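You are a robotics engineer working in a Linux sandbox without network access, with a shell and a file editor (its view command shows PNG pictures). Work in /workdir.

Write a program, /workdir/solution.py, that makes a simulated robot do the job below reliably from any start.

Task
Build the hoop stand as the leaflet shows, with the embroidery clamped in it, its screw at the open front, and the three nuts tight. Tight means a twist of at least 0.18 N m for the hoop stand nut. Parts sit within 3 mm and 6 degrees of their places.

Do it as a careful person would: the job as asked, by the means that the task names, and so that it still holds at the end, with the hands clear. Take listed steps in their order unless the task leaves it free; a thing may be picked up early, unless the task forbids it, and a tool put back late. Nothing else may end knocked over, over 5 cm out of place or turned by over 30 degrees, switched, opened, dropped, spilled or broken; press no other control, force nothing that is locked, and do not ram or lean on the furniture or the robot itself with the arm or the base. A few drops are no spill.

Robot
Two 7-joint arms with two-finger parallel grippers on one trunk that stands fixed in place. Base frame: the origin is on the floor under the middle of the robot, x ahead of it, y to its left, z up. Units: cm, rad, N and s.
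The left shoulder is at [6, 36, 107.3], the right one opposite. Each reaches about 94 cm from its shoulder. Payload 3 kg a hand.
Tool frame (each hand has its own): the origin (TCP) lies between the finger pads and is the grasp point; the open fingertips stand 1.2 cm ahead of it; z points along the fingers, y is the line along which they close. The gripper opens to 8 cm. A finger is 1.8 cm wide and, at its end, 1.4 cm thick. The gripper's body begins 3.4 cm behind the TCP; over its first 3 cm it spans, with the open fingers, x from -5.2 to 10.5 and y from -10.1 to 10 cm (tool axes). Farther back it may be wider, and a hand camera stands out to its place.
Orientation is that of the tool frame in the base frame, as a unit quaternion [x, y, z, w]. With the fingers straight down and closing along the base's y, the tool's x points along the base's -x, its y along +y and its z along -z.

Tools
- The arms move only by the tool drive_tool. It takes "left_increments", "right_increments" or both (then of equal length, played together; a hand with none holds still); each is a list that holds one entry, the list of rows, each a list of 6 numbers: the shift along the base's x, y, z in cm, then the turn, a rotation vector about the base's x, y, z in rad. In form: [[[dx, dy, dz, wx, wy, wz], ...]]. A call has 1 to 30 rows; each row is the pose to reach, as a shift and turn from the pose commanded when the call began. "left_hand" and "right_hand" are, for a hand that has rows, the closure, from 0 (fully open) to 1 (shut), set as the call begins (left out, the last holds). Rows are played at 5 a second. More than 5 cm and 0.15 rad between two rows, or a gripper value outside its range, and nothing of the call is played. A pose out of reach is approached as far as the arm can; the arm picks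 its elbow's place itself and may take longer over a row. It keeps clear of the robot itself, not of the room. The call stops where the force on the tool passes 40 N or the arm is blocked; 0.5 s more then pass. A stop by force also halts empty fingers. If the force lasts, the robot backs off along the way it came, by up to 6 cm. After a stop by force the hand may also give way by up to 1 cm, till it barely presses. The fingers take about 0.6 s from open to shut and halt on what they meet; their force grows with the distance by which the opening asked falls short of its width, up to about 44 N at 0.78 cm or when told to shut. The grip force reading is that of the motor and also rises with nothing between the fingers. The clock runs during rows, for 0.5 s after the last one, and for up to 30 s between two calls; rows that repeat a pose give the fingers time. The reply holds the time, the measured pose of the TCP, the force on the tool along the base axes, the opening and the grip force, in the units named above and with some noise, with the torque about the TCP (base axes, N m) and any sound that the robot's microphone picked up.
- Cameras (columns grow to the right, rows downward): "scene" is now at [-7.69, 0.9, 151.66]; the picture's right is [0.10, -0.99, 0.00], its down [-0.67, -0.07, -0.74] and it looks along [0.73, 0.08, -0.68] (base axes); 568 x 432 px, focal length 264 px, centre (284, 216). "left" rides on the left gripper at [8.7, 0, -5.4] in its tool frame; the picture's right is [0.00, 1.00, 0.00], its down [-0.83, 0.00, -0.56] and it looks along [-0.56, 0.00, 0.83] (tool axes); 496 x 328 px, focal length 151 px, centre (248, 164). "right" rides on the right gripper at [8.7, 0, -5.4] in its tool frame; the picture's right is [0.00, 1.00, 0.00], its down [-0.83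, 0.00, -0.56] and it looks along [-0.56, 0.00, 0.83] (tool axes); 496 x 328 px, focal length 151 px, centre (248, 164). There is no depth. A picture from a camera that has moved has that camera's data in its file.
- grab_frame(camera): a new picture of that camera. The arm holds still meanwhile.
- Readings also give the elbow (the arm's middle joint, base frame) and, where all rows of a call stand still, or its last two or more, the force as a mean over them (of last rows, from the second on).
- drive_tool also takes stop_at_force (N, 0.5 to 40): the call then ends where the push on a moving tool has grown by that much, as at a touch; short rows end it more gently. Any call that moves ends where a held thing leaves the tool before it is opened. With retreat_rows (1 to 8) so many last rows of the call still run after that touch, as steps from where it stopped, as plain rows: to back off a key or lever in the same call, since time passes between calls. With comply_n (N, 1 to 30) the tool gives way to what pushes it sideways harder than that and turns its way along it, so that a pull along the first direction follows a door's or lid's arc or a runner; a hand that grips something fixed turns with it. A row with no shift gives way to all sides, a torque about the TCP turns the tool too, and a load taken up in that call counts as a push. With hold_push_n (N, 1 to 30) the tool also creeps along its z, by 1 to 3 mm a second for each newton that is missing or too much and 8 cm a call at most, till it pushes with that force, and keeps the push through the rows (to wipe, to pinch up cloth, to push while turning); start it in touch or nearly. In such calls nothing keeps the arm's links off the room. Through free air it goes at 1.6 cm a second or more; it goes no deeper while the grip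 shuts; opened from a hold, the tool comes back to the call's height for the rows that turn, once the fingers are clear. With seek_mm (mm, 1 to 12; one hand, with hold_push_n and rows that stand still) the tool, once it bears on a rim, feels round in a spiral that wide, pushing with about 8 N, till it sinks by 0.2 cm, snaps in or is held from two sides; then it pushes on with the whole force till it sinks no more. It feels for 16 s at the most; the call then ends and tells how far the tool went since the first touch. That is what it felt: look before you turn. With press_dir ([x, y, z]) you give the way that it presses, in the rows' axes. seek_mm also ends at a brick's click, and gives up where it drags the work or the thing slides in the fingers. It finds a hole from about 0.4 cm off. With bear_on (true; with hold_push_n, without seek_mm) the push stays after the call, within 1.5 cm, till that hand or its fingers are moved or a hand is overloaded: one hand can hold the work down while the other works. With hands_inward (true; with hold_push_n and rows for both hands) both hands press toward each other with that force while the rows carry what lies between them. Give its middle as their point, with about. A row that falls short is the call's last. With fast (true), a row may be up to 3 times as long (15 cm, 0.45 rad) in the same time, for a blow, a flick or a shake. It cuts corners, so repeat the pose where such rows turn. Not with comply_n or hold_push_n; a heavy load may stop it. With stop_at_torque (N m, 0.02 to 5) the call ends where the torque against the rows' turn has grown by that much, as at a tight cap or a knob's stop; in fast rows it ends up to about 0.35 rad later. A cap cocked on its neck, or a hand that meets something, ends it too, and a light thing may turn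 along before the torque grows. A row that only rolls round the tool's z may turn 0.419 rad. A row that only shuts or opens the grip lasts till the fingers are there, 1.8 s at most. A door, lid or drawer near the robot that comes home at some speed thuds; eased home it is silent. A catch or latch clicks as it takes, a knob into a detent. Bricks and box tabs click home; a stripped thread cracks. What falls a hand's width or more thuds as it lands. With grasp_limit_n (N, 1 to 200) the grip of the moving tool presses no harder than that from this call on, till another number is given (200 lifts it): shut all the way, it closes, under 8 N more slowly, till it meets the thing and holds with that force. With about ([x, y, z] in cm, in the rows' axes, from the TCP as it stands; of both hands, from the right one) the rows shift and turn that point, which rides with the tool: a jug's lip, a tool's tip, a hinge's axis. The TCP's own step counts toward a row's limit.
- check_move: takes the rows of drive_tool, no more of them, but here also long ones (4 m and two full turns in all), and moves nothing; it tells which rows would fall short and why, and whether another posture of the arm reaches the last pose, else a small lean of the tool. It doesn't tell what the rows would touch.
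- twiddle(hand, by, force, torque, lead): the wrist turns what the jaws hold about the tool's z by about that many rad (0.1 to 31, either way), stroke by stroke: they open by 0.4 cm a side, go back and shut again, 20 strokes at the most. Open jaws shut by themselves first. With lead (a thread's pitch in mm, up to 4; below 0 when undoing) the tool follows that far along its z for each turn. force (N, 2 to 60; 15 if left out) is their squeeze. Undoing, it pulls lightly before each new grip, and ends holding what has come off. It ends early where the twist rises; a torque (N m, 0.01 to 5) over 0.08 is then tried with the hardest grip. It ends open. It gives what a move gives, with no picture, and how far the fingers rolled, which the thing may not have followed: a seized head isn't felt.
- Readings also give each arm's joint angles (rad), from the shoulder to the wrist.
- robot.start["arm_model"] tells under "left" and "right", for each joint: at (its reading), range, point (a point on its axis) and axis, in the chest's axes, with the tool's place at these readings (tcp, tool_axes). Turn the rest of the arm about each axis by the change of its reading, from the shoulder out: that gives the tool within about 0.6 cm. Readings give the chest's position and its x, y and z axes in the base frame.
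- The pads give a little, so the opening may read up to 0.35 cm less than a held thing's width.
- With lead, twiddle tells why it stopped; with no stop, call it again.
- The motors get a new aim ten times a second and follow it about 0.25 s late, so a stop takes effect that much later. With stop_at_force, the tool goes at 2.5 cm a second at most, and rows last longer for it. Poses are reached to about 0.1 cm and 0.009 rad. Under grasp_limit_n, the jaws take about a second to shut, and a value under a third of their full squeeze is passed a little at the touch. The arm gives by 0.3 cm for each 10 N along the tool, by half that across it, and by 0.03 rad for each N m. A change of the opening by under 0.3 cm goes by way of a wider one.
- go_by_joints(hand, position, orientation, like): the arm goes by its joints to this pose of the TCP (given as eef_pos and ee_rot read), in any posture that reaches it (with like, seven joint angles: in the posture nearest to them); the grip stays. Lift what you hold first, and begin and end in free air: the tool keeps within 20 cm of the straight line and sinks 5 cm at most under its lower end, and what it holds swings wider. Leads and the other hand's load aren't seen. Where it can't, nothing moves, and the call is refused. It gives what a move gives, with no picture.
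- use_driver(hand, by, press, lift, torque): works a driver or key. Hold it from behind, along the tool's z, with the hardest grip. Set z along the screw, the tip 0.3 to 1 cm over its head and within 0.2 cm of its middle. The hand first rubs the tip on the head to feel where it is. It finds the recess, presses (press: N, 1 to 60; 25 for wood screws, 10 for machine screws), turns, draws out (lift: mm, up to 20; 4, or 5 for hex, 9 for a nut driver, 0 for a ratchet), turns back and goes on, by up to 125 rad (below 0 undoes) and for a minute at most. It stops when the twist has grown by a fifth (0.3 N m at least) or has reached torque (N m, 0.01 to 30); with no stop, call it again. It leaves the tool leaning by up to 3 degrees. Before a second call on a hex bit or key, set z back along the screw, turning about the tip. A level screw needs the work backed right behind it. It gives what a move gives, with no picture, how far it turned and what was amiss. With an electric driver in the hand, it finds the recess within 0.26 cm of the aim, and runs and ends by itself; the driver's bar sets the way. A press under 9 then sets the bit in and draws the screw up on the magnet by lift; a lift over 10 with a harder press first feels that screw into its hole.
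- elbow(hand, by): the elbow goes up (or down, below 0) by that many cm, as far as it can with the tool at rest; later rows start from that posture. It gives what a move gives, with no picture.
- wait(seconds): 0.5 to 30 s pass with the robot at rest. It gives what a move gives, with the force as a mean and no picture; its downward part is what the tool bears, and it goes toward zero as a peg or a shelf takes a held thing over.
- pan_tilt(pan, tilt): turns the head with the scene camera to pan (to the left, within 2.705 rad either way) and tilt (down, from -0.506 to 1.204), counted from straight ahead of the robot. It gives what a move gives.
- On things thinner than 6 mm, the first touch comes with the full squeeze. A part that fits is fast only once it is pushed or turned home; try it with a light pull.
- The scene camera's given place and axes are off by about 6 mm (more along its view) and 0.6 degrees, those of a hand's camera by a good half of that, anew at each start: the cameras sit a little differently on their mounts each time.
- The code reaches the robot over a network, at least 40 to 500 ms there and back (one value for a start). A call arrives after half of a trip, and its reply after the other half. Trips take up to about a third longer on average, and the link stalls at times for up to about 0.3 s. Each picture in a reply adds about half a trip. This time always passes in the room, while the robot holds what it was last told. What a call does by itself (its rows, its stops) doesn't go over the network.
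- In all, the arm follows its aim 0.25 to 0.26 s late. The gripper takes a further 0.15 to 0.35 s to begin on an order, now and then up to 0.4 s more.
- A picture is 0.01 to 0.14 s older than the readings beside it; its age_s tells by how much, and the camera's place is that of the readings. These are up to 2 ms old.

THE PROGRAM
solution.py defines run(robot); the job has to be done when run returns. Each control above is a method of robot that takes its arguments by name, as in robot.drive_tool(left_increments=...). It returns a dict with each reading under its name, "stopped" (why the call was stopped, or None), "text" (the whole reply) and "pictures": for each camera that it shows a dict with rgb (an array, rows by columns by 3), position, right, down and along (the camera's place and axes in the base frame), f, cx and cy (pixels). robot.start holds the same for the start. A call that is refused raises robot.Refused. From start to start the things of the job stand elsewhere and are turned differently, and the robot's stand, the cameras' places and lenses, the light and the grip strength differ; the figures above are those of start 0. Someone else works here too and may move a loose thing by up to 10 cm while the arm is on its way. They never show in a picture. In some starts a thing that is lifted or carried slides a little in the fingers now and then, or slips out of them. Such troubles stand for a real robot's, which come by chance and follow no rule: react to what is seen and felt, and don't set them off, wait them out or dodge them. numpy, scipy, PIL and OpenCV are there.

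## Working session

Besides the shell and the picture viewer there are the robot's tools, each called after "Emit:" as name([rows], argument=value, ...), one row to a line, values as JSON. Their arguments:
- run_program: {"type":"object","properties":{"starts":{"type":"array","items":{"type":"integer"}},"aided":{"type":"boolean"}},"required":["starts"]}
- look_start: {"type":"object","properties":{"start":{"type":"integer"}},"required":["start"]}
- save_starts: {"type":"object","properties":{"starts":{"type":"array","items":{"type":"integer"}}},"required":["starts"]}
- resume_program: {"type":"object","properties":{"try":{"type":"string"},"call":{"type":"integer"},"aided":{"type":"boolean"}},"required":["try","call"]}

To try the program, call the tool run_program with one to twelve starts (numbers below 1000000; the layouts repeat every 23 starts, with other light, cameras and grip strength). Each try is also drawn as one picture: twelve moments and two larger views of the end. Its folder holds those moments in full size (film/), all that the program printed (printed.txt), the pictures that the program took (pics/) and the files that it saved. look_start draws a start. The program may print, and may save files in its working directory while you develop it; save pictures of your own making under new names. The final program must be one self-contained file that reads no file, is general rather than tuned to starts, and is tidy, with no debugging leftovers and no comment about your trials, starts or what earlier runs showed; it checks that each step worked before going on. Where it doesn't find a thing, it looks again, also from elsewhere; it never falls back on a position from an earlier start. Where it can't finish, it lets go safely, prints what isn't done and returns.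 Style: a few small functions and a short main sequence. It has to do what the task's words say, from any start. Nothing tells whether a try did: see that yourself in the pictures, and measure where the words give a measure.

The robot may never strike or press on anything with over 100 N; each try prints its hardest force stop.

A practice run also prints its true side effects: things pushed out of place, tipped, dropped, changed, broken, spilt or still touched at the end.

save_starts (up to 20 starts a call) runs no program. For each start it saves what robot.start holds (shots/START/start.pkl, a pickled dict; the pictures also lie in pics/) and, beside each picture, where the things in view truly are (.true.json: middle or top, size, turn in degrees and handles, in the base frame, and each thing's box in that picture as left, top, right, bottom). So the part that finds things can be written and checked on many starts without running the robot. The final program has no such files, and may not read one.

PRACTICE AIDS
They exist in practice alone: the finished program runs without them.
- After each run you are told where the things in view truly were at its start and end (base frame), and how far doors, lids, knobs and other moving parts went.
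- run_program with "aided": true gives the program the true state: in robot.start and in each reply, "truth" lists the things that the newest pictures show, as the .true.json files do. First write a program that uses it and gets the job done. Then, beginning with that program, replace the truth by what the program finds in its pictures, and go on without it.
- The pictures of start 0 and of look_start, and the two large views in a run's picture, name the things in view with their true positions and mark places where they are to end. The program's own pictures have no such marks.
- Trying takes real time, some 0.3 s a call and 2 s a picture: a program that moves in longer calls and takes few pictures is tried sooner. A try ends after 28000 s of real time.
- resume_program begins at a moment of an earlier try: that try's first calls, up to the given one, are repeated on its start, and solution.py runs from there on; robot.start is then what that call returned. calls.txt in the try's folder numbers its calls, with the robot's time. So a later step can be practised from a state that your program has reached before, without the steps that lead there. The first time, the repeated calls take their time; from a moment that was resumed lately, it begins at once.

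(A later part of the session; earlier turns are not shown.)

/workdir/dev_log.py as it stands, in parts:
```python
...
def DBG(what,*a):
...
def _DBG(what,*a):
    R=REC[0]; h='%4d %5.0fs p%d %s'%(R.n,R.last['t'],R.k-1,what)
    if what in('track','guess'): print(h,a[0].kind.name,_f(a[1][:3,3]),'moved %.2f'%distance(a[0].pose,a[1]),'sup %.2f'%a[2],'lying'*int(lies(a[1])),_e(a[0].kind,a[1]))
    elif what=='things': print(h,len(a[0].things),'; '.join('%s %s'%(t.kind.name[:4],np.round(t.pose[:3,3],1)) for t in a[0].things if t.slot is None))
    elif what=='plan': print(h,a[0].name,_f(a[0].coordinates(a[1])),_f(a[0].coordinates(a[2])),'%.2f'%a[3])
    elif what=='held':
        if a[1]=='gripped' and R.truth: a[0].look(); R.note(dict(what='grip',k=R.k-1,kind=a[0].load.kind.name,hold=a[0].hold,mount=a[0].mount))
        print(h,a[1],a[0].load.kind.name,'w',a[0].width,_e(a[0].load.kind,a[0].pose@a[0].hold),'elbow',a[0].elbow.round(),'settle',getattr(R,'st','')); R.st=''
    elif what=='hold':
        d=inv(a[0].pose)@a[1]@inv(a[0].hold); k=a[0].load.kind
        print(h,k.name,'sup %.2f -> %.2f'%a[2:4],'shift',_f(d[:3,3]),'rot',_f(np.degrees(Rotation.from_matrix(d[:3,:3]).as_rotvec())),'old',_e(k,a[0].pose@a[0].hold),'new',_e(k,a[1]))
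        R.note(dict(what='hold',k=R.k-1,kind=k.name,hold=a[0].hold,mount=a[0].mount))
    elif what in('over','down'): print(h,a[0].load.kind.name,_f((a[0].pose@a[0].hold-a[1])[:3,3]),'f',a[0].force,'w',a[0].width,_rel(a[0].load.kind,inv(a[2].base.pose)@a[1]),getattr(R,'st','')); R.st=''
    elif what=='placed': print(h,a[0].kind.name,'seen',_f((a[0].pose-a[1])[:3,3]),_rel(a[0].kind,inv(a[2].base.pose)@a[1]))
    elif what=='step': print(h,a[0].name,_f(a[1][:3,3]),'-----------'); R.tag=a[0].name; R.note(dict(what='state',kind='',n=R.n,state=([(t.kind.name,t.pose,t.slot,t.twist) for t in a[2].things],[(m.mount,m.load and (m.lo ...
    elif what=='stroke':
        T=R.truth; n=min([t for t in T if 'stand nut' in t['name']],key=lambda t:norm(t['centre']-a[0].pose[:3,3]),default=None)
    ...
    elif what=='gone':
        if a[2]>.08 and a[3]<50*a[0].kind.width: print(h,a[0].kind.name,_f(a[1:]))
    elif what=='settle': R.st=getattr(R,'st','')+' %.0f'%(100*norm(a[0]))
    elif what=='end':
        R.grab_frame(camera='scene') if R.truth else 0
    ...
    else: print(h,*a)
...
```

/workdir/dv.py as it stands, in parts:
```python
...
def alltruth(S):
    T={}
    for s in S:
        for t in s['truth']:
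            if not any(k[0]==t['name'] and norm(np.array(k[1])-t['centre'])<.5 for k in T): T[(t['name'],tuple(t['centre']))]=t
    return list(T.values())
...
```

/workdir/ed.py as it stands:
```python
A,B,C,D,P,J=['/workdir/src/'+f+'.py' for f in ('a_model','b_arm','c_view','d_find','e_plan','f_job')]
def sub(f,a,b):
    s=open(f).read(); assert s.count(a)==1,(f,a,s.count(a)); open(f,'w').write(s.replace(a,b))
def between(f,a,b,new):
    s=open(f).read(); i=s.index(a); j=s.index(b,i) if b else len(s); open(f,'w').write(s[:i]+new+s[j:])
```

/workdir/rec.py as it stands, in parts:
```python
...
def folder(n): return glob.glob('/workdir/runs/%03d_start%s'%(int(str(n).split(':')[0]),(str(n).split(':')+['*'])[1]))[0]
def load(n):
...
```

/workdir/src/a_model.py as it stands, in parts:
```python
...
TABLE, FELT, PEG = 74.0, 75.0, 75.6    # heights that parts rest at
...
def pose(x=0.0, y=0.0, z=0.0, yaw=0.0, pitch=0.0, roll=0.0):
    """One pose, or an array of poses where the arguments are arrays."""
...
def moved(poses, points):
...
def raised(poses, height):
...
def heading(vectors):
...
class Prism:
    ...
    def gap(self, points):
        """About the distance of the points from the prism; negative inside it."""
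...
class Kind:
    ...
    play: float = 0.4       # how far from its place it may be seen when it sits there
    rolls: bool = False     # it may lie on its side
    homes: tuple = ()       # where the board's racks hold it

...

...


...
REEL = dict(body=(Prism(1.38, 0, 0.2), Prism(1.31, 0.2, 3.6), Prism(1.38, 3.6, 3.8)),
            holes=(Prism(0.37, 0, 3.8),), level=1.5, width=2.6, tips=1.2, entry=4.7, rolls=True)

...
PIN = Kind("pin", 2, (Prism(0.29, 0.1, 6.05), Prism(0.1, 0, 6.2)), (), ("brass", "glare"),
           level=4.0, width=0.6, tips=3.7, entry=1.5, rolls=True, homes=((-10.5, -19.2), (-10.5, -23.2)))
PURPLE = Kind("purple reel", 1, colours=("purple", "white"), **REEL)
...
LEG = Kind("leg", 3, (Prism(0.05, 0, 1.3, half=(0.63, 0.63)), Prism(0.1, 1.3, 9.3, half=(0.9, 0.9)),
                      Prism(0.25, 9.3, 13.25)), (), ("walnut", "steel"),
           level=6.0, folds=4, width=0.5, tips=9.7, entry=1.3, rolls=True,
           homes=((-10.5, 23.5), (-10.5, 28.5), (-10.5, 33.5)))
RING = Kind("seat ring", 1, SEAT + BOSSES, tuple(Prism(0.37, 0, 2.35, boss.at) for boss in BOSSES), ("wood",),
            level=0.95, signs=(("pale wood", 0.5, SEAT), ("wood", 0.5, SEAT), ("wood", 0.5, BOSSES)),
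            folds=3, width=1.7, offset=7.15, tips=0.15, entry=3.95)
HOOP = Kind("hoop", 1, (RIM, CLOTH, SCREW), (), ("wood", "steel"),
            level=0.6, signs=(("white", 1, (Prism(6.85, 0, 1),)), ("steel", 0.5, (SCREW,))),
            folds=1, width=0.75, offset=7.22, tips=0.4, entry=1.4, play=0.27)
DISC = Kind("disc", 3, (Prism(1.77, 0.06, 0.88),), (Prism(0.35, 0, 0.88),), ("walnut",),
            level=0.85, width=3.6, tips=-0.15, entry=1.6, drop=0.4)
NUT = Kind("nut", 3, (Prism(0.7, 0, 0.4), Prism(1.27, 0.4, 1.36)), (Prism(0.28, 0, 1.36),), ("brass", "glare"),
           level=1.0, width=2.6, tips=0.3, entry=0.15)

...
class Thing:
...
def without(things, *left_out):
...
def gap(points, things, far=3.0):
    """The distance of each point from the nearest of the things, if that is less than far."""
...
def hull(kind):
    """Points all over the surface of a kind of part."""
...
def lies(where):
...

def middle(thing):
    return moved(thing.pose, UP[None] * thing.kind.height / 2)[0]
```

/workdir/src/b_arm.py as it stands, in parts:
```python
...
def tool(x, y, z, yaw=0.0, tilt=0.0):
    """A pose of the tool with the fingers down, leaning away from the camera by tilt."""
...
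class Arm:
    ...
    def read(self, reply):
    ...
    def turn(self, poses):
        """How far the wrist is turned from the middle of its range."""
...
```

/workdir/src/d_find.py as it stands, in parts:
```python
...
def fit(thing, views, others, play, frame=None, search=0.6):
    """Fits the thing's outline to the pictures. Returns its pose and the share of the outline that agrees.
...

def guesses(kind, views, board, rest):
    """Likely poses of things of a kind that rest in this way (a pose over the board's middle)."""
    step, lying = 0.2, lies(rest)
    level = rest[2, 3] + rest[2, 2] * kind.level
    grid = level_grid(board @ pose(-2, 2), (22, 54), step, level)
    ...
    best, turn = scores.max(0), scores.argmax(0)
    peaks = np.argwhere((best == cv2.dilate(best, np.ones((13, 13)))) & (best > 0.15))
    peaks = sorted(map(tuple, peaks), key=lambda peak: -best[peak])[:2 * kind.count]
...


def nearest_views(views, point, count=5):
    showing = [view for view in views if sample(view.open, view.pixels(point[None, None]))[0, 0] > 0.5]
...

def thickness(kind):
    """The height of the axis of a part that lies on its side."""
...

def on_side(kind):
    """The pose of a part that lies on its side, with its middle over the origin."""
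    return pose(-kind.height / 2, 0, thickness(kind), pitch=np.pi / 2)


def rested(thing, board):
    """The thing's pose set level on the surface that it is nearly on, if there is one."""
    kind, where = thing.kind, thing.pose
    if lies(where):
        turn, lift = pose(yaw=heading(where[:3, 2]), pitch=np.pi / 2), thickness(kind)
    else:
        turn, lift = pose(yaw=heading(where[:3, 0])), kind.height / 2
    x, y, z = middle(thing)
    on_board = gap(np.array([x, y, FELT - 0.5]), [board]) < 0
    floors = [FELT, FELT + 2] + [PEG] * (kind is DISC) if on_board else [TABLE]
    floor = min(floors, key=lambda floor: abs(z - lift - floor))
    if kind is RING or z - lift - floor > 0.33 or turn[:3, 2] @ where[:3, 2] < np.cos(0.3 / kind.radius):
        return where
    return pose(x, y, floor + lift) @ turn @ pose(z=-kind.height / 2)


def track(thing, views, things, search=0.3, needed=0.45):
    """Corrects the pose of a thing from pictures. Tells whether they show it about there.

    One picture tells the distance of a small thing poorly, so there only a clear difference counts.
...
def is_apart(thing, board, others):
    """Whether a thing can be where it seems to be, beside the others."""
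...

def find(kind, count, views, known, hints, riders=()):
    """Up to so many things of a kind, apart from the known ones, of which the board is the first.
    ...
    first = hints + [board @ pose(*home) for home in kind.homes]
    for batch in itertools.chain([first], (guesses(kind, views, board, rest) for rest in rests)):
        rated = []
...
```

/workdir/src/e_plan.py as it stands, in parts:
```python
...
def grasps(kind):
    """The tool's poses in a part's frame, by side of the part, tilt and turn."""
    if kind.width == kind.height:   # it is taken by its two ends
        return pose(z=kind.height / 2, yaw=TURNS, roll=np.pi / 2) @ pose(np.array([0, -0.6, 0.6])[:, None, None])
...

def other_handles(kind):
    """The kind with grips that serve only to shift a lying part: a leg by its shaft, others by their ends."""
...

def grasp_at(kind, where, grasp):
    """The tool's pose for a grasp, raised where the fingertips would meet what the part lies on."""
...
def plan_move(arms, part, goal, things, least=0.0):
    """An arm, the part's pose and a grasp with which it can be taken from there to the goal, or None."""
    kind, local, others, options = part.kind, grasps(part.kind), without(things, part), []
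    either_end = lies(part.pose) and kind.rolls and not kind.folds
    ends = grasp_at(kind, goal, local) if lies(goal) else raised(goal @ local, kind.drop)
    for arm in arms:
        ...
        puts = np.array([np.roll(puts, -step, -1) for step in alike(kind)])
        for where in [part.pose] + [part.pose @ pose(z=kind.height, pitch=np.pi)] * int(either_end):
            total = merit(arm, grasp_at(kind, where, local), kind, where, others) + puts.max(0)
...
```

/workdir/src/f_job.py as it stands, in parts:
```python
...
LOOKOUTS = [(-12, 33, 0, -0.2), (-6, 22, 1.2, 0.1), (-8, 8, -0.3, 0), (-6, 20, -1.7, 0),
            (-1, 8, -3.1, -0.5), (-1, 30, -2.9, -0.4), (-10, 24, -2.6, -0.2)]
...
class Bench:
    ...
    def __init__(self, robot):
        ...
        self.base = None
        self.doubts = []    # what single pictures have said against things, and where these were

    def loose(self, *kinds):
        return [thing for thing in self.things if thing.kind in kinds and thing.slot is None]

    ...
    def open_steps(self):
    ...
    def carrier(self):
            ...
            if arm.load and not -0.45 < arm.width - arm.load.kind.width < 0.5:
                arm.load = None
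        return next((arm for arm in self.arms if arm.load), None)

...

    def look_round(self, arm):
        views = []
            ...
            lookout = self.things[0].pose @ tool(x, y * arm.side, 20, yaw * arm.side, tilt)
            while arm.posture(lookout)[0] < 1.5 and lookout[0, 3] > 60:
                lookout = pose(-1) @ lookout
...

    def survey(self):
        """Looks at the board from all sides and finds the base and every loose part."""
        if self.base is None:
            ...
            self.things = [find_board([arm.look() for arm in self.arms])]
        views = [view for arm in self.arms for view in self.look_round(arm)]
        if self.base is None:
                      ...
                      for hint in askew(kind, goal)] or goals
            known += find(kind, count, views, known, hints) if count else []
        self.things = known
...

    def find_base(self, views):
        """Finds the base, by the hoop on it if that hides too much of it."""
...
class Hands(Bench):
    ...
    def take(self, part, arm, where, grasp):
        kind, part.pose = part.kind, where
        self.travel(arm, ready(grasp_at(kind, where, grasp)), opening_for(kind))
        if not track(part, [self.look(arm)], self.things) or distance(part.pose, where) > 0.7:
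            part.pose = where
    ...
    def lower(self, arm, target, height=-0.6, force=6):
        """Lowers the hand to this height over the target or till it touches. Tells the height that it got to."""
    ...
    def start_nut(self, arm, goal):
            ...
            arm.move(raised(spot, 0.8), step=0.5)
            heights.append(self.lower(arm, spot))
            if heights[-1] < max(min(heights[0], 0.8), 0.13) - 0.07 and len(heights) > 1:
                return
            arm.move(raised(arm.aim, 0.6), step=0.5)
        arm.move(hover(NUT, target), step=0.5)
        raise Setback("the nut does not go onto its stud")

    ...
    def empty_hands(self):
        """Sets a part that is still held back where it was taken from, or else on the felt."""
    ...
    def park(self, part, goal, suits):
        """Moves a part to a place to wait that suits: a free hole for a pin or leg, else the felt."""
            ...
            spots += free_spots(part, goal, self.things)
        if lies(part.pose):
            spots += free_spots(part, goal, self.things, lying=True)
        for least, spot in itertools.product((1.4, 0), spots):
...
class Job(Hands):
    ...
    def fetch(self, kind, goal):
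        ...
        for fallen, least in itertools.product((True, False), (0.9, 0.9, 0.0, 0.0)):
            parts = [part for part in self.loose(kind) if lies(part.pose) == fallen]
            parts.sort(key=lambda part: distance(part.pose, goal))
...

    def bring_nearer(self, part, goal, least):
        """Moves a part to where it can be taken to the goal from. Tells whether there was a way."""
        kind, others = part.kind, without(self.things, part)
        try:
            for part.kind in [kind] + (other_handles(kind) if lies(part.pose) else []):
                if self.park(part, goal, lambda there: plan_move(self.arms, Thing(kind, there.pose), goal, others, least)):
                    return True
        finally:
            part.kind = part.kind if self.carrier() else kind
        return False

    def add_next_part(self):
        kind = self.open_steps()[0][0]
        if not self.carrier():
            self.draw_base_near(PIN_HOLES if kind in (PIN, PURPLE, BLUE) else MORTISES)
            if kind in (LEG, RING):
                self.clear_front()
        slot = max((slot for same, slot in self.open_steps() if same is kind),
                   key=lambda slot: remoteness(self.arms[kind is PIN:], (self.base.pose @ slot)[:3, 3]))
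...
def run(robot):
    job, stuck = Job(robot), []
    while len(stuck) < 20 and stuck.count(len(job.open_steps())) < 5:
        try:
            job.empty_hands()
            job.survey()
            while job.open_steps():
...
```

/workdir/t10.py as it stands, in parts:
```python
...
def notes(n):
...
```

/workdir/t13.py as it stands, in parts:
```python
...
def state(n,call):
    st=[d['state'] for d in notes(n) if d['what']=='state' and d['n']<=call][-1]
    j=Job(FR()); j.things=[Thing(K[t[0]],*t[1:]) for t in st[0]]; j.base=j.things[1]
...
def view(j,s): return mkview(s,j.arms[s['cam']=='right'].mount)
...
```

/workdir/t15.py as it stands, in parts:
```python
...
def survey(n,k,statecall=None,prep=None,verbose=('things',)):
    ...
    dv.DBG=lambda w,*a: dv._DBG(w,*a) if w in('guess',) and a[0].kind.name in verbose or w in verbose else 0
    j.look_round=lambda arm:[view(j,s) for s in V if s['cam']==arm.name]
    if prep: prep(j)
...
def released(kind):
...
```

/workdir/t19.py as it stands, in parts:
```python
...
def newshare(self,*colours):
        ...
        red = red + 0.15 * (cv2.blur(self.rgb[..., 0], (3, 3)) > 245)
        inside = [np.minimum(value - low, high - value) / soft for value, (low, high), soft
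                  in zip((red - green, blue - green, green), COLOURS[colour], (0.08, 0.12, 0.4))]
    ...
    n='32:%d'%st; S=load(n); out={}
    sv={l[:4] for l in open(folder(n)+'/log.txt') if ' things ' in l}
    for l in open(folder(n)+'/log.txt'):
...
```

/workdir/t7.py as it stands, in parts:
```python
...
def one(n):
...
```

View /workdir/pics/a.png

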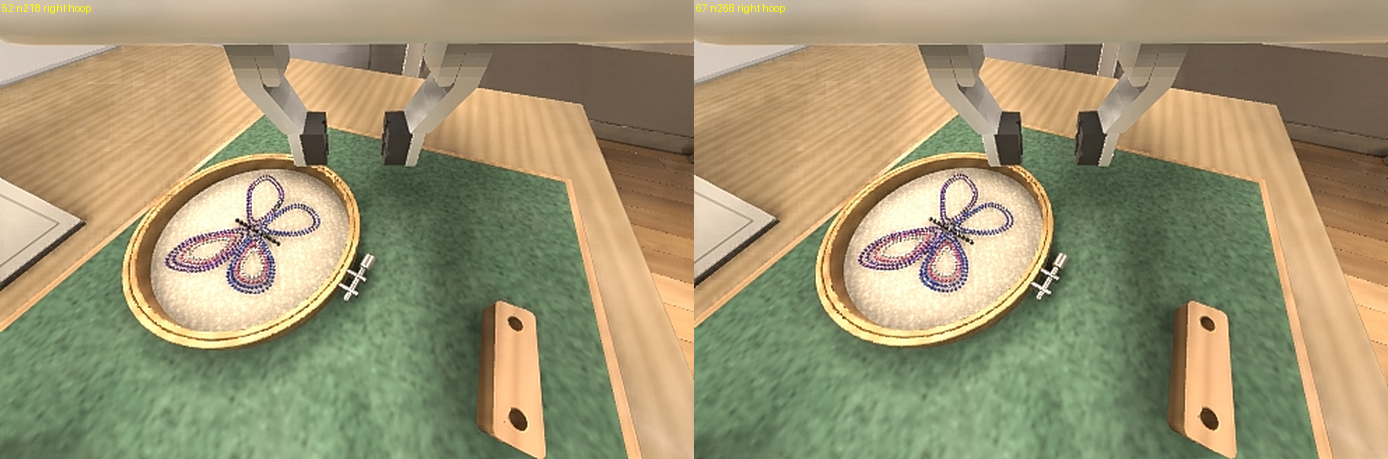

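```bash
cd /workdir; export OMP_NUM_THREADS=1; python3 - <<'E'
s=open('t13.py').read()
s=s.replace("st=[d['state'] for d in notes(n) if d['what']=='state' and d['n']<=call][-1]","N=[d for d in notes(n) if d['what']=='state']; st=([N[0]]+[d for d in N if d['n']<=call])[-1]['state']")
open('t13.py','w').write(s)
s=open('dv.py').read()
s=s.replace("for t in s['truth']:","for t in s['truth'] or []:")
open('dv.py','w').write(s)
E
python3 t19.py
```

```text
116 {'base': '7>5 5>5 96>96 40>95 17>95 92>92'}
130 {'base': '4>3 10>10 96>96 46>95 49>87 90>95 93>94 93>93 82>83 92>92 91>92 91>91 53>53 92>92 48>48 80>80 3>3 80>80 72>72 81>81', 'hoop': '65>65 0>0 70>70 41>42'}
127 {'base': '95>95 96>96 92>92 83>83 88>88 90>90 88>89 73>73 88>88', 'hoop': '37>59 41>60 36>56 40>59 40>57'}
117 {'base': '10>10 97>97 94>94 93>93 94>94 95>95 92>92 95>95 93>93 70>70 94>94 40>40 82>82 11>11 84>84 65>65 80>80 60>60 80>80 9>9 81>81 59>59', 'hoop': '68>68 0>0 79>79 45>45 49>49'}
115 {'base': '20>20 20>20 95>95 96>96 92>92 94>94 94>94 86>86 94>94 91>91 79>79 94>94 42>42 80>80 3>3 80>80 36>36 78>78 50>50 80>80 10>10 80>80', 'hoop': '65>65 0>0 72>72 41>41 52>52'}
```

```bash
cd /workdir; export OMP_NUM_THREADS=1; cat > e.py <<'E'
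from ed import *
sub(C,'''            inside = [np.minimum''','''            red = red + 0.15 * (cv2.blur(self.rgb[..., 0], (3, 3)) > 245)   # what overexposure has cut off
            inside = [np.minimum''')
sub(D,'''def guesses(kind, views, board, rest):
    """Likely poses of things of a kind that rest in this way (a pose over the board's middle)."""
    step, lying = 0.2, lies(rest)
''','''def can_rest(kind, where, things):
    """Whether a part in about this pose is borne by the things, and not inside them."""
    gaps = gap(moved(where, hull(kind)), things)
    return gaps.min() < 0.6 and np.mean(gaps < -0.3) < 0.25


def guesses(kind, views, known, rest):
    """Likely poses of things of a kind that rest in this way (a pose over the board's middle)."""
    board, step, lying = known[0].pose, 0.2, lies(rest)
''')
between(D,"    peaks = np.argwhere((best ==","def nearest_views",'''    peaks = np.argwhere((best == cv2.dilate(best, np.ones((13, 13)))) & (best > 0.08))
    poses = [pose(*grid[peak][:2], FELT, heading(board[:2, 0]) + yaws[turn[peak]]) @ rest
             for peak in sorted(map(tuple, peaks), key=lambda peak: -best[peak])]
    DBG('peaks', [(where, best[peak]) for where, peak in zip(poses, sorted(map(tuple, peaks), key=lambda peak: -best[peak])) if can_rest(kind, where, known)])
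    return [where for where in poses if can_rest(kind, where, known)][:2 * kind.count + 3 * lying]


''')
sub(D,"guesses(kind, views, board, rest) for","guesses(kind, views, known, rest) for")
E
python3 e.py
sed -i "s/    elif what=='settle'/    elif what=='peaks': pass\n    elif what=='settle'/" dev_log.py
grep -H "slipped" runs/0{2[3-9],3[0-2]}_start*/log.txt -A22 | grep -E "slipped|things" | cut -c1-60 | awk -F'[/ ]+' '{printf "%s ", $0; if (NR%2==0) print ""}' | sed 's/runs\///g; s/\/log.txt//g; s/Looking again: a part has slipped//' | cut -c1-100
cat > t20.py <<'E'
# false positives and true finds when one more of a kind is sought
from t15 import *
def probe(n,k,kinds,top=3):
    S=load(n); j=survey(n,k,verbose=(),statecall=S[k]['n']); V=[view(j,s) for s in S[k-13:k+1]]
    for kind in kinds:
        G=[];PK=[]
        dv.DBG=lambda w,*a: G.append((a[2],a[0])) if w=='guess' else PK.extend(a[0]) if w=='peaks' else 0
        known=[t for t in j.things if not(t.kind is kind and lies(t.pose))]
        t=time.time(); find(kind,99,V,known,[])
        G=[g for g in sorted(G,key=lambda g:-g[0]) if is_apart(g[1],known[0],known[1:])]
        def sc(th): return max([b for w,b in PK if norm(middle(Thing(kind,w))-middle(th))<1.5],default=0)
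        print('  ',kind.name[:6],'%.0fs'%(time.time()-t),'; '.join('%.2f/%.2f %s%s'%(s,sc(th),middle(th).round(1),'L'*int(lies(th.pose))) for s,th in G[:top] if s>.4))
if __name__=='__main__':
    for a in sys.argv[1:]:
        n,k=a.rsplit(':',1); probe(n,int(k),(PIN,NUT,LEG,DISC))
E
(python3 t20.py 32:116:86 32:127:15 32:130:15 > /tmp/a.txt &  python3 t20.py 32:129:130 32:117:15 32:123:141 > /tmp/b.txt; wait); cat /tmp/a.txt /tmp/b.txt
```

```text
029_start23: o 029_start24:Looking again: a part has slipped o 
029_start24- 311   763s p97 things 17 boar [76. 029_start25: o 
029_start25: o 029_start37:Looking again: a part has slipped o 
032_start116:  032_start129:Looking again: a part has slipped  
032_start129:  032_start129- 541  1234s p130 things 17 boar [8 
32:116 time 16.1 open ['pin', 'purple reel'] 16
   pin 7s 0.45/0.15 [82.6 -1.8 77.3]L
   nut 1s 
   leg 71s 0.55/0.29 [93.  13.8 75. ]L; 0.45/0.40 [65.4 24.9 76.2]L; 0.41/0.41 [59.3 24.3 75. ]L
   disc 3s 0.42/0.34 [76.7 25.  76. ]; 0.41/0.65 [65.1 16.  77.4]; 0.40/0.34 [76.7 25.1 76. ]
32:127 time 9.4 open ['pin', 'pin'] 17
   pin 7s 
   nut 2s 
   leg 56s 0.45/0.00 [60.6 43.9 76. ]L
   disc 2s 0.52/0.32 [88.5 45.  75.4]; 0.47/0.62 [65.1 36.  77.4]; 0.42/0.34 [75.6 38.7 76. ]
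32:130 time 9.2 open ['pin', 'pin'] 17
   pin 5s 
   nut 1s 
   leg 56s 0.48/0.32 [97.7 10.5 78. ]L
   disc 2s 0.52/0.62 [69.6 35.4 76.6]
32:129 time 1.6 open ['nut', 'nut'] 17
   pin 4s 0.67/0.11 [ 90.4 -21.6  78.1]; 0.47/0.20 [ 90.1 -11.7  78.1]
   nut 1s 
   leg 73s 
   disc 3s 
32:117 time 11.5 open ['pin', 'pin'] 17
   pin 6s 0.54/0.20 [ 66.2 -18.8  77.3]L; 0.43/0.30 [ 64.5 -14.6  77.3]L; 0.43/0.30 [ 64.4 -14.5  77.3]L
   nut 1s 
   leg 59s 0.42/0.33 [93.1 15.9 76.1]L; 0.42/0.33 [93.  15.9 76.1]L; 0.42/0.39 [92.5 25.2 75.9]L
   disc 3s 0.45/0.37 [76.7 35.1 76. ]; 0.45/0.37 [76.6 35.1 76. ]
32:123 time 0.6 open [] 17
   pin 4s 0.62/0.15 [91.3  4.6 77.3]L; 0.61/0.13 [90.4 -9.1 77.3]L
   nut 1s 
   leg 58s 0.56/0.34 [98.  -1.3 76. ]L; 0.50/0.40 [98.  -4.8 76.2]L; 0.50/0.43 [ 99.1 -24.3  75. ]L
   disc 3s 0.42/0.33 [101.6 -18.2  77.2]
```

```bash
cd /workdir; for f in $(grep -l "slipped" runs/0{2,3}*/log.txt); do echo "== $f"; grep -n -B3 "slipped" $f | grep -E "STOP|held|NOTE" | cut -c1-110; done | head -60; grep -n "slipped" -A32 runs/032_start129/log.txt | grep -E "guess (pin|disc)|step" | cut -c1-110 | head
```

```text
== runs/029_start23/log.txt
199- 241   657s p73 held gripped seat ring w 1.6 err(0.29 0.10 -0.07 y3 t0) elbow [ 36.  39. 119.] settle 
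200- 243 STOP stopped in row 12 (left hand): the held thing left the tool; the commanded pose is now the measu
201- 243   661s p74 held lifted seat ring w 0.01 err(0.32 -0.19 5.72 y2 t0) elbow [ 35.  38. 123.] settle 
== runs/029_start24/log.txt
219- 277   688s p82 held gripped hoop w 0.62 err(0.16 0.21 0.01 y2 t0) elbow [ 36. -31. 120.] settle 
220- 279 STOP stopped in row 10 (right hand): the held thing left the tool; the commanded pose is now the meas
221- 279   690s p83 held lifted hoop w 0.01 err(0.31 0.03 4.56 y2 t0) elbow [ 34. -31. 123.] settle 
== runs/029_start25/log.txt
139- 166   414s p52 held gripped nut w 2.51 err(-0.02 -0.07 -0.03 y0 t0) elbow [ 33. -23. 121.] settle 
140- 168   418s p53 held lifted nut w 2.51 err(0.00 -0.06 -0.02 y0 t0) elbow [ 31. -24. 125.] settle 
141- 169 STOP stopped in row 17 (right hand): the held thing left the tool; the commanded pose is now the meas
182- 209   526s p68 held gripped leg w 0.48 err(0.03 -0.04 0.03 y-0 t0) elbow [ 28. -13. 115.] settle 
183- 211   530s p69 held lifted leg w 0.41 err(-0.26 -0.19 3.14 y1 t-2) elbow [ 26. -15. 122.] settle 
184- 212 STOP stopped in row 17 (right hand): the held thing left the tool; the commanded pose is now the meas
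== runs/029_start37/log.txt
61-  74   209s p23 held gripped pin w 0.54 err(-0.05 -0.03 0.01 y0 t-1) elbow [ 35. -23. 116.] settle 
62-  76 STOP stopped in row 11 (right hand): the held thing left the tool; the commanded pose is now the measu
63-  76   213s p24 held lifted pin w 0.01 err(0.35 1.11 4.63 y0 t0) elbow [ 34. -23. 118.] settle 
== runs/032_start116/log.txt
111- 165   409s p40 held gripped pin w 0.53  elbow [ 31.  14. 109.] settle 
112- 166   413s p40 held lifted pin w 0.53  elbow [ 30.  16. 118.] settle 
113- 168 STOP stopped in row 10 (left hand): the held thing left the tool; the commanded pose is now the measu
== runs/032_start129/log.txt
233- 305   762s p68 held gripped seat ring w 1.62  elbow [ 37.  39. 116.] settle 
234- 306   766s p68 held lifted seat ring w 0.01  elbow [ 35.  39. 122.] settle 
348- 496  1149s p116 held gripped nut w 2.53  elbow [ 33.  22. 118.] settle 
349- 497  1153s p116 held lifted nut w 2.53  elbow [ 31.  22. 123.] settle 
350- 498 STOP stopped in row 10 (left hand): the held thing left the tool; the commanded pose is now the measu
246- 351   848s p82 guess disc [70.44 9.26 75.60] moved 0.00 sup 0.81  
248- 351   848s p82 guess disc [70.47 -3.92 75.60] moved 0.00 sup 0.77  
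250- 351   848s p82 guess disc [70.45 2.64 75.60] moved 0.00 sup 0.70  
265- 351   848s p82 step seat ring [-2.07 0.00 10.00] -----------
366- 541  1234s p130 step nut [-6.47 7.62 13.80] -----------
```

```bash
cd /workdir; export OMP_NUM_THREADS=1; cat > t21.py <<'E'
# upright / upended / on-rim supports of nuts
from t15 import *
def rate(kind,where,V,known):
    thing=Thing(kind,where); lean=.1 if lies(where) else .02
    for search in (1.2,.8,.4):
        near=nearest_views(V,middle(thing))
        thing.pose,s1=fit(thing,near,known,(.5,.5,.7,.2*lies(where),lean,lean),pose(*middle(thing)),search)
    m=middle(thing); z=m[2]; m[2]=75+(1.27 if lies(where) else .68)
    P=pose(*m,heading(thing.pose[:3,2]),np.pi/2 if lies(where) else np.pi*(where[2,2]<0))@pose(z=-.68)
    for search in (.5,.3): P,s2=fit(Thing(kind,P),near,known,(.3,.3,.01,.1*lies(where),0,0),pose(*m),search)
    return s1,s2,z-m[2]
for a in sys.argv[1:]:
    n,k=a.rsplit(':',1); k=int(k); S=load(n)
    import io,contextlib
    with contextlib.redirect_stdout(io.StringIO()): j=survey(n,k,verbose=(),statecall=S[k]['n'])
    V=[view(j,s) for s in S[k-13:k+1]]; o=a
    for t in j.loose(NUT):
        known=without(j.things,t); a=rate(NUT,t.pose,V,known); b=rate(NUT,t.pose@pose(z=1.36,pitch=np.pi),V,known)
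        c=max(rate(NUT,t.pose@pose(yaw=y)@on_side(NUT),V,known) for y in np.arange(6)*np.pi/3)
        o+=' | up %.2f %.2f %+.1f dn %.2f %.2f %+.1f rim %.2f %.2f'%(*a,*b,*c[:2])
    print(o.replace('0.','.'),flush=True)
E
(python3 t21.py 32:129:130 32:116:15 32:127:15 32:130:15 32:115:15 32:118:15 29:25:67 > /tmp/a.txt &  python3 t21.py 32:117:15 32:123:15 32:119:15 32:122:15 32:125:15 32:132:15 > /tmp/b.txt; wait); cat /tmp/a.txt /tmp/b.txt
```

```text
32:129:130 | up .92 .92 -.0 dn .57 .45 +.4 rim .59 .49 | up .87 .82 -.4 dn .68 .70 +.0 rim .65 .52
32:116:15 | up .89 .89 -.0 dn .59 .53 +.5 rim .57 .54 | up .84 .84 -.0 dn .60 .44 +.5 rim .67 .53 | up .76 .76 -.0 dn .56 .46 +.5 rim .61 .52
32:127:15 | up .93 .93 -.1 dn .67 .46 +.4 rim .71 .60 | up .92 .92 -.0 dn .60 .52 +.5 rim .60 .56 | up .92 .91 -.1 dn .62 .45 +.5 rim .60 .54
32:130:15 | up .89 .89 -.1 dn .57 .54 +.4 rim .62 .55 | up .86 .86 -.1 dn .60 .48 +.4 rim .68 .54 | up .84 .83 -.0 dn .54 .41 +.5 rim .62 .59
32:115:15 | up .85 .84 +.0 dn .56 .49 +.5 rim .59 .44 | up .82 .81 -.0 dn .54 .42 +.5 rim .65 .55 | up .81 .78 -.0 dn .55 .41 +.4 rim .57 .53
32:118:15 | up .86 .85 -.0 dn .56 .51 +.5 rim .53 .44 | up .82 .81 -.0 dn .54 .41 +.4 rim .57 .53 | up .81 .79 -.1 dn .56 .44 +.4 rim .64 .51
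29:25:67 | up .94 .93 -.1 dn .61 .49 +.4 rim .60 .51 | up .91 .91 -.0 dn .62 .54 +.5 rim .60 .58 | up .88 .87 -.0 dn .62 .44 +.5 rim .70 .53
32:117:15 | up .90 .90 -.0 dn .59 .56 +.4 rim .62 .55 | up .85 .84 -.0 dn .60 .41 +.5 rim .68 .51 | up .82 .82 -.0 dn .55 .40 +.4 rim .58 .54
32:123:15 | up .89 .89 -.0 dn .59 .52 +.5 rim .60 .53 | up .84 .83 -.0 dn .58 .45 +.4 rim .70 .52 | up .82 .82 -.0 dn .54 .38 +.5 rim .58 .55
32:119:15 | up .91 .91 -.0 dn .57 .53 +.6 rim .58 .54 | up .88 .87 -.0 dn .62 .43 +.5 rim .69 .57 | up .85 .84 +.0 dn .61 .44 +.5 rim .62 .54
32:122:15 | up .88 .88 +.0 dn .60 .38 +.5 rim .62 .50 | up .91 .91 +.0 dn .61 .47 +.6 rim .68 .56 | up .90 .90 -.0 dn .61 .53 +.5 rim .61 .61
32:125:15 | up .89 .89 -.1 dn .60 .55 +.5 rim .58 .53 | up .89 .87 -.0 dn .63 .46 +.5 rim .69 .58 | up .85 .84 -.0 dn .59 .36 +.5 rim .61 .55
32:132:15 | up .88 .88 -.1 dn .60 .52 +.5 rim .58 .54 | up .86 .86 -.1 dn .62 .47 +.4 rim .72 .55 | up .86 .85 -.0 dn .63 .41 +.4 rim .63 .55
```

```bash
cd /workdir; export OMP_NUM_THREADS=1; cat > e.py <<'E'
from ed import *
sub(A,'''    rolls: bool = False     # it may lie on its side
''','''    sure: float = 0.52      # the share of its outline that settles where it is
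    rolls: bool = False     # it may lie on its side
    twin: bool = False      # its two ends are alike
    upended: bool = False   # it is gripped from its foot
''')
sub(A,"entry=4.7, rolls=True)","entry=4.7, rolls=True, twin=True)")
sub(A,"entry=1.5, rolls=True, homes","entry=1.5, rolls=True, twin=True, homes")
sub(A,"tips=0.3, entry=0.15)","tips=0.3, entry=0.15, sure=0.7, rolls=True)")
sub(A,'''def middle(thing):''','''def toppled(where):
    return where[2, 2] < 0.6


def end_for_end(kind):
    return pose(z=kind.height, pitch=np.pi)


def middle(thing):''')
between(D,"def on_side(kind)","def track(",'''def on_side(kind):
    """The pose of a part on its side, its middle over the origin. An upended one is let go a little short of that."""
    return pose(z=thickness(kind), pitch=np.pi / 2 + 0.22 * kind.upended) @ pose(z=-kind.height / 2)


def rested(thing, board):
    """The thing's pose set level on the surface that it is nearly on, if there is one."""
    kind, where = thing.kind, thing.pose
    if lies(where):
        turn, lift = pose(yaw=heading(where[:3, 2]), pitch=np.pi / 2), thickness(kind)
    else:
        turn, lift = pose(yaw=heading(where[:3, 0])), kind.height / 2
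    x, y, z = middle(thing)
    on_board = gap(np.array([x, y, FELT - 0.5]), [board]) < 0
    floors = [FELT, FELT + 2] + {DISC: [PEG], NUT: [FELT + 11.07]}.get(kind, []) if on_board else [TABLE]
    floor = min(floors, key=lambda floor: abs(z - lift - floor))
    if kind is RING or z - lift - floor > 0.33 or turn[:3, 2] @ where[:3, 2] < np.cos(0.3 / kind.radius):
        return where
    if kind is NUT and not lies(where) and z - lift - floor < -0.23:    # its head is that low only upside down
        turn = pose(pitch=np.pi)
    return pose(x, y, floor + lift) @ turn @ pose(z=-kind.height / 2)


''')
between(D,"def find(kind",None,'''def sighting(kind, where, views, others, riders, rough):
    """A thing fitted to the pictures from about this pose, and the share of its outline that agrees."""
    thing, lean = Thing(kind, where), 0.1 if kind.offset or lies(where) else 0.02
    play = (0.5, 0.5, 0.7 if rough else 0.01, 0.1 if kind.folds or lies(where) else 0, lean, lean)
    for search in (1.2, 0.8, 0.4) if rough else (0.5, 0.4):
        near = nearest_views(views, middle(thing))
        hiding = others + [Thing(rider.kind, thing.pose @ rider.slot) for rider in riders]
        thing.pose, support = fit(thing, near, hiding, play, pose(*middle(thing)), search)
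    thing.pose = rested(thing, others[0])
    DBG('guess', thing, thing.pose, support)
    if support > 0.45:
        track(thing, near, hiding)
    return thing, support


def find(kind, count, views, known, hints, riders=(), odds=lambda thing: 0):
    """Up to so many things of a kind, apart from the known ones, of which the board is the first.

    They are sought at the hints, then resting as usual, and then in any way, where the likeliest are taken.
    riders are parts built onto the thing, which hide some of it; odds tells what speaks against a find.
    """
    floors = (0, -1, 2, 11) if kind in (HOOP, DISC, NUT) else (0, -1, 2)
    rests = [pose(z=floor + 0.4 * (kind in (RING, DISC))) for floor in floors]
    rests += [raised(on_side(kind), floor) for floor in (*floors, 1) if kind.rolls]
    usual, found, rated = int(not kind.homes), [], []
    for stage, ways in enumerate([[], rests[:usual], rests[usual:]]):
        batch = [where for rest in ways for where in guesses(kind, views, known + found, rest)]
        for where in batch if stage else hints + [known[0].pose @ pose(*home) for home in kind.homes]:
            thing, support = sighting(kind, where, views, known + found, riders, rough=stage or kind.offset)
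            if support > (kind.sure if kind.radius > 5 else 0.4):
                rated.append((support - odds(thing) - 0.05 * stage, thing))
        for worth, thing in sorted(rated, key=lambda entry: -entry[0]):
            if (stage == 2 or worth > kind.sure - 0.05 * stage) and is_apart(thing, known[0], known[1:] + found):
                found.append(thing)
            if len(found) == count:
                return found
    return found
''')
sub(P,'''    if kind.width == kind.height:   # it''','''    if kind.upended:
        return end_for_end(kind) @ grasps(replace(kind, upended=False))
    if kind.width == kind.height:   # it''')
between(P,"def other_handles","def grasp_at",'''def other_handles(part):
    """A toppled part's kind with grips that serve only to shift it: a leg by its shaft, others by their ends."""
    kind = part.kind
    if not lies(part.pose):
        return [replace(kind, upended=True, tips=0.2)] if toppled(part.pose) else []
    if kind is LEG:
        return [replace(kind, width=2.0, tips=tips, homes=()) for tips in (4.5, 1.5, 7.0)]
    return [replace(kind, tips=kind.height / 2 - 1.2, homes=()), replace(kind, width=kind.height, homes=())]


''')
sub(P,'''    either_end = lies(part.pose) and kind.rolls and not kind.folds
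''','''    starts = [part.pose, part.pose @ end_for_end(kind)] if kind.twin and lies(part.pose) else [part.pose]
''')
sub(P,"for where in [part.pose] + [part.pose @ pose(z=kind.height, pitch=np.pi)] * int(either_end):","for where in starts:")
sub(J,'''        if lies(part.pose):
            spots +=''','''        if toppled(part.pose):
            spots +=''')
sub(J,"if lies(part.pose) == fallen]","if toppled(part.pose) == fallen]")
between(J,"    def bring_nearer","    def add_next_part",'''    def bring_nearer(self, part, goal, least):
        """Moves a part to where it can be taken to the goal from. Tells whether there was a way."""
        kind, others = part.kind, without(self.things, part)

        def suits(there):
            return plan_move(self.arms, Thing(kind, rested(there, others[0])), goal, others, least)

        for handle in [kind] + other_handles(part):
            part.kind = handle
            parked = self.park(part, goal, suits)
            part.kind = kind
            if parked:
                if handle.upended:
                    self.survey()
                return True
        return False

''')
sub(J,'''            heights.append(self.lower(arm, spot))
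''','''            heights.append(self.lower(arm, spot))
            if heights[-1] < -0.4:
                break
''')
sub(J,'''"the nut does not go onto its stud"''','''"the nut does not take the thread of its stud"''')
sub(J,'''        self.doubts = []    # what single pictures have said against things, and where these were
''','''        self.doubts = []    # what single pictures have said against things, and where these were
        self.tried = []     # things as they seemed to lie when a hand went for them
        self.fallen = []    # things as they were held when they slipped away
''')
sub(J,'''                arm.load = None
        return next''','''                self.fallen.append(Thing(arm.load.kind, arm.pose @ arm.hold))
                arm.load = None
        return next''')
sub(J,'''        kind, part.pose = part.kind, where
''','''        kind, part.pose = part.kind, where
        self.tried.append(replace(part))
''')
sub(J,"known += find(kind, count, views, known, hints) if count","known += find(kind, count, views, known, hints, odds=self.odds) if count")
sub(J,'''    def find_base(self''','''    def odds(self, thing):
        """What speaks against a part's being where it seems: earlier tries there, and the way from where it fell."""
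        tried, fallen = ([norm((middle(thing) - middle(other))[:2]) for other in group
                          if other.kind.name == thing.kind.name] for group in (self.tried, self.fallen))
        return 0.1 * sum(way < 1 for way in tried) + 0.01 * min(min(fallen, default=0), 20)

    def find_base(self''')
between(J,"    def look_round","            while arm.posture",'''    def look_round(self, arm, aside):
        views = []
        for x, y, yaw, tilt in LOOKOUTS:
            lookout = self.things[0].pose @ tool(x, y * arm.side + 5 * aside, 20, yaw * arm.side + 0.3 * aside, tilt)
''')
sub(J,'''    def survey(self):
        """Looks at the board from all sides and finds the base and every loose part."""''','''    def survey(self, aside=0.0):
        """Looks at the board from all sides and finds the base and every loose part. aside varies the views."""''')
sub(J,"self.look_round(arm)]","self.look_round(arm, aside)]")
sub(J,'''    while len(stuck) < 20 and stuck.count(len(job.open_steps())) < 5:
        try:
            job.empty_hands()
            job.survey()''','''    while len(stuck) < 30 and (repeats := stuck.count(len(job.open_steps()))) < 8:
        try:
            job.empty_hands()
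            job.survey(aside=np.sin(2 * max(repeats - 1, 0)))''')
E
python3 e.py; sed -i 's/j.look_round=lambda arm:/j.look_round=lambda arm,aside:/' t15.py; cat t7.py | head -40; cat t8.py
```

```text
# offline planning check on the true layouts
import dv,json
from dv import *
from multiprocessing import Pool
class FR:
    def wait(s,seconds):
        r={'stopped':None}
        for n,y in (('left',36),('right',-36)): r.update({n+'_eef_pos':[54,y,104],n+'_ee_rot':[0,1,0,0],n+'_width':8,n+'_ft_force':[0,0,0],n+'_wrist_torque':[0,0,0],n+'_elbow':[0,0,0]})
        return r
def layout(s):
    T={}
    for c in ['scene','left','right']:
        for t in json.load(open(f'shots/{s}/pics/000_{c}.true.json'))['things']: T[(t['name'],tuple(t['centre']))]=t
    T=list(T.values()); things=[Thing(BOARD,trueboard([dict(truth=T)]))]
    for kind in KINDS:
        for t in T:
            if NAMES[kind.name] in t['name']:
                y=np.radians(t['yaw']+90); c=np.array(t['centre'],float); c[:2]+=np.array([np.cos(y),np.sin(y)])*{'seat ring':-.95,'hoop':.6}.get(kind.name,0)
                th=Thing(kind,pose(*c,y,np.pi/2*(t['tilt']>45))@pose(z=-kind.height/2)); th.pose=rested(th,things[0]); things.append(th)
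    return things
class J(Job):
    def take(s,part,arm,where,grasp):
        t=grasp_at(part.kind,where,grasp); arm.load=part; arm.hold=inv(t)@where; s.things.remove(part); c=arm.coordinates(t); e=ease_at_part(arm,t[None],part.kind,where,s.things)[0]; s.out.append('%s%s%d'%(part.kind.name[:2],arm.name[0].upper(),round(-c[4]/.15))+('?%.1f'%e if e<.4 else ''))
    def set_down(s,arm,spot,h): arm.load.pose=plan_put(arm,spot,s.things); s.things.append(arm.load); arm.load=None; s.out.append('>(%.0f,%.0f)'%tuple(spot[:2,3]))
    def build_in(s,arm,slot):
        g=plan_put(arm,s.base.pose@slot,s.things); t=g@inv(arm.hold); e=ease_at_part(arm,t[None],arm.load.kind,g,s.things)[0]
        s.out[-1]+=('!%.1f'%e if e<.4 else ''); arm.load.pose=g; arm.load.slot=inv(s.base.pose)@g; s.things.append(arm.load); arm.load=None
    def slide_base(s,shift,grips):
        s.out.append('SLIDE%s'%(shift[:2])); s.base.pose=pose(*shift)@s.base.pose; s.follow_base()
    def centre_hoop(s): m,a,g=plan_grasp(s.arms,s.built(HOOP)[0],s.things); s.out.append('C%s%.1f'%(a.name[0].upper(),m))
    def screw(s,nut,stroke,total): a,g,an=plan_strokes(s.arms,nut,s.things); nut.twist=1; total>9 and s.out.append('T%s%.0f/%.1f'%(a.name[0].upper(),-a.coordinates(g)[4]/.15,an))
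def one(n):
    dv.DBG=lambda *a:0
    j=J(FR()); j.out=[]; j.things=layout(n); j.base=[t for t in j.things if t.kind is BASE][0]; t=time.time()
    try:
        while j.open_steps(): j.add_next_part()
        j.clamp_hoop()
    except Setback as e: j.out.append('FAIL '+str(e))
    return '%d (%d things, %.0fs) '%(n,len(j.things),time.time()-t)+' '.join(j.out)
if __name__=='__main__':
# dry run with a perfect mock robot, to catch plain errors
from t7 import *
class MR:
    class Refused(Exception): pass
    def __init__(s): s.P={n:tool(54,y,104) for n,y in (('left',36),('right',-36))}; s.W=dict(left=8,right=8); s.t=0; s.n=0; s.tw=0; s.ang={}
    def rep(s):
        r={'stopped':None,'text':'','t':s.t,'truth':TR}; s.n+=1
        for n in s.P: r.update({n+'_eef_pos':s.P[n][:3,3],n+'_ee_rot':Rotation.from_matrix(s.P[n][:3,:3]).as_quat(),n+'_width':s.W[n],n+'_ft_force':[0,0,-1.*s.z0],n+'_wrist_torque':[0,0,s.tw],n+'_elbow':[0,0,0]})
        return r
    z0=0
    def elbow(s,**k): return s.rep()
    def wait(s,seconds): s.t+=seconds; return s.rep()
    def drive_tool(s,**k):
        for n in s.P:
            if n+'_increments' in k:
                R=np.array(k[n+'_increments'][0]); assert len(R)<=30; s.t+=.2*len(R)+.7
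                Q=Rotation.from_rotvec(np.r_[np.zeros((1,3)),R[:,3:]]); f=3 if k.get('fast') else 1
                assert norm(np.diff(np.r_[np.zeros((1,3)),R[:,:3]],axis=0),axis=1).max()<=5*f and (Q[1:]*Q[:-1].inv()).magnitude().max()<=.15*f,(Q[1:]*Q[:-1].inv()).magnitude().max()
                s.P[n]=s.P[n].copy(); s.P[n][:3,3]+=R[-1,:3]; s.P[n][:3,:3]=Q[-1].as_matrix()@s.P[n][:3,:3]
                near=min(s.j.things[2:],key=lambda t:gap(s.P[n][None,:3,3]-[0,0,.7],[t])[0]-(t.kind is NUT)*.5)
                if n+'_hand' in k: s.W[n]=8*(1-k[n+'_hand']) or (near.kind.width-.1)*(gap(s.P[n][None,:3,3],[near])[0]<1.5)
                s.tw=0; s.z0=abs(R[-1,2]-.35)<.01
                if near.kind is NUT and near.slot is not None and s.W[n]<3: s.ang[near]=s.ang.get(near,0)-R[-1,5]; s.tw=np.clip((s.ang[near]-37.5)*.55,0,.33)
        r=s.rep(); r['stopped']='as was asked' if k.get('stop_at_torque',9)<s.tw else None
        return r
exec(open('dev_rec.py').read()+open('dev_log.py').read(),dv.__dict__); os.chdir('/workdir'); dv.track=lambda *a,**k:True; dv.fit=lambda t,*a,**k:(t.pose,.9); Arm.look=lambda s:None; Job.survey=lambda s:None; dv.is_gone=lambda *a:False
for n in eval('np.r_[%s]'%sys.argv[1]):
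    TR=json.load(open(f'shots/{n}/pics/000_scene.true.json'))['things']; r=MR(); r.start=r.rep(); r.grab_frame=lambda camera:dict(text='',pictures={camera:0}); L=layout(n); os.chdir('/tmp'); dv.REC[:]=[dv.Recorder(r)]; os.chdir('/workdir'); j=r.j=Job(dv.REC[0]); j.things=L; j.base=j.things[1]; t=time.time()
    while j.open_steps(): j.add_next_part()
    t1=r.t; j.clamp_hoop(); j.finish(); print(n,'sim',t1,r.t,'calls',r.n,'cpu',time.time()-t)
```

```bash
cd /workdir; export OMP_NUM_THREADS=1; cat > t22.py <<'E'
from t15 import *
def fell(kind,at,drop=True):
    def prep(j):
        p=min(j.loose(kind),key=lambda p:norm(p.pose[:2,3]-at[2:]),default=None)
        if p and drop: j.things.remove(p)
        j.fallen.append(Thing(kind,pose(*at[:2],85)))
    return prep
def show(j,kind): print('    ',[(middle(t).round(1),t.pose[2,2].round(1)) for t in j.loose(kind)])
if sys.argv[1]=='a':
    for k in (86,100,114): show(survey('32:116',k,348,fell(PIN,(80,-8,0,0)),verbose=()),PIN)
    show(survey('32:129',130,489,fell(NUT,(75,7,76,7)),verbose=()),NUT)
    show(survey('29:25',83,None,fell(LEG,(70,5,65,20)),verbose=()),LEG)
    for n,k,kind in (('29:37',102,RING),('29:25',132,RING)): show(survey(n,k,prep=released(kind),verbose=()),kind)
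    for n in ('29:23','29:35'): survey(n,len(load(n))-2,verbose=())
else:
    for s in (115,116,117,118,119,122,123,125,127,129,130,132):
        n='32:%d'%s
        def fresh(j): j.things=j.things[:2]
        j=survey(n,15,0,fresh,verbose=())
        L=[l for l in open(folder(n)+'/log.txt') if ' things ' in l][0]; import re
        old=np.array([[float(x) for x in m.split()] for m in re.findall(r'\[(.*?)\]',L)])
        print('    worst',max(norm(old-t.pose[:3,3],axis=1).min() for t in j.things[2:]).round(2))
E
(python3 t22.py a > /tmp/a.txt 2>&1 & python3 t22.py b > /tmp/b.txt 2>&1; wait); cat /tmp/a.txt; paste - - < /tmp/b.txt
```

```text
32:116 time 17.3 open ['pin', 'purple reel'] 17
     [(array([82.6, -1.8, 77.3]), np.float64(0.0))]
32:116 time 16.6 open ['pin', 'purple reel'] 17
     [(array([82.8, -1.9, 77.3]), np.float64(0.0))]
32:116 time 16.8 open ['pin', 'purple reel'] 17
     [(array([82.7, -1.8, 77.3]), np.float64(0.0))]
32:129 time 1.7 open ['nut', 'nut'] 17
     [(array([ 67.3, -35.6,  75.7]), np.float64(1.0)), (array([76.2, 11.8, 75.7]), np.float64(-1.0))]
29:25 time 87.5 open ['leg', 'leg'] 17
     [(array([65.5, 30.9, 81.6]), np.float64(1.0)), (array([65.5, 36. , 81.6]), np.float64(1.0)), (array([89.7,  6.4, 77.1]), np.float64(-0.3))]
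29:37 time 7.8 open ['seat ring', 'hoop'] 17
     [(array([ 79.6, -13.1,  88.6]), np.float64(1.0))]
29:25 time 8.1 open ['seat ring', 'hoop'] 17
     [(array([76.7, -1.4, 85.4]), np.float64(1.0))]
the base is not in sight
29:23 time 18.3 open [] 17
the base is not in sight
29:35 time 19.6 open [] 17
32:115 time 13.8 open ['pin', 'pin'] 17	    worst 0.06
32:116 time 13.5 open ['pin', 'pin'] 17	    worst 0.07
32:117 time 13.3 open ['pin', 'pin'] 17	    worst 0.05
32:118 time 15.9 open ['pin', 'pin'] 17	    worst 0.07
32:119 time 14.2 open ['pin', 'pin'] 17	    worst 0.06
32:122 time 15.1 open ['pin', 'pin'] 17	    worst 0.07
32:123 time 16.1 open ['pin', 'pin'] 17	    worst 0.07
32:125 time 13.6 open ['pin', 'pin'] 17	    worst 0.06
32:127 time 12.6 open ['pin', 'pin'] 17	    worst 0.06
32:129 time 13.2 open ['pin', 'pin'] 17	    worst 0.06
32:130 time 14.9 open ['pin', 'pin'] 17	    worst 0.07
32:132 time 13.3 open ['pin', 'pin'] 17	    worst 0.07
```

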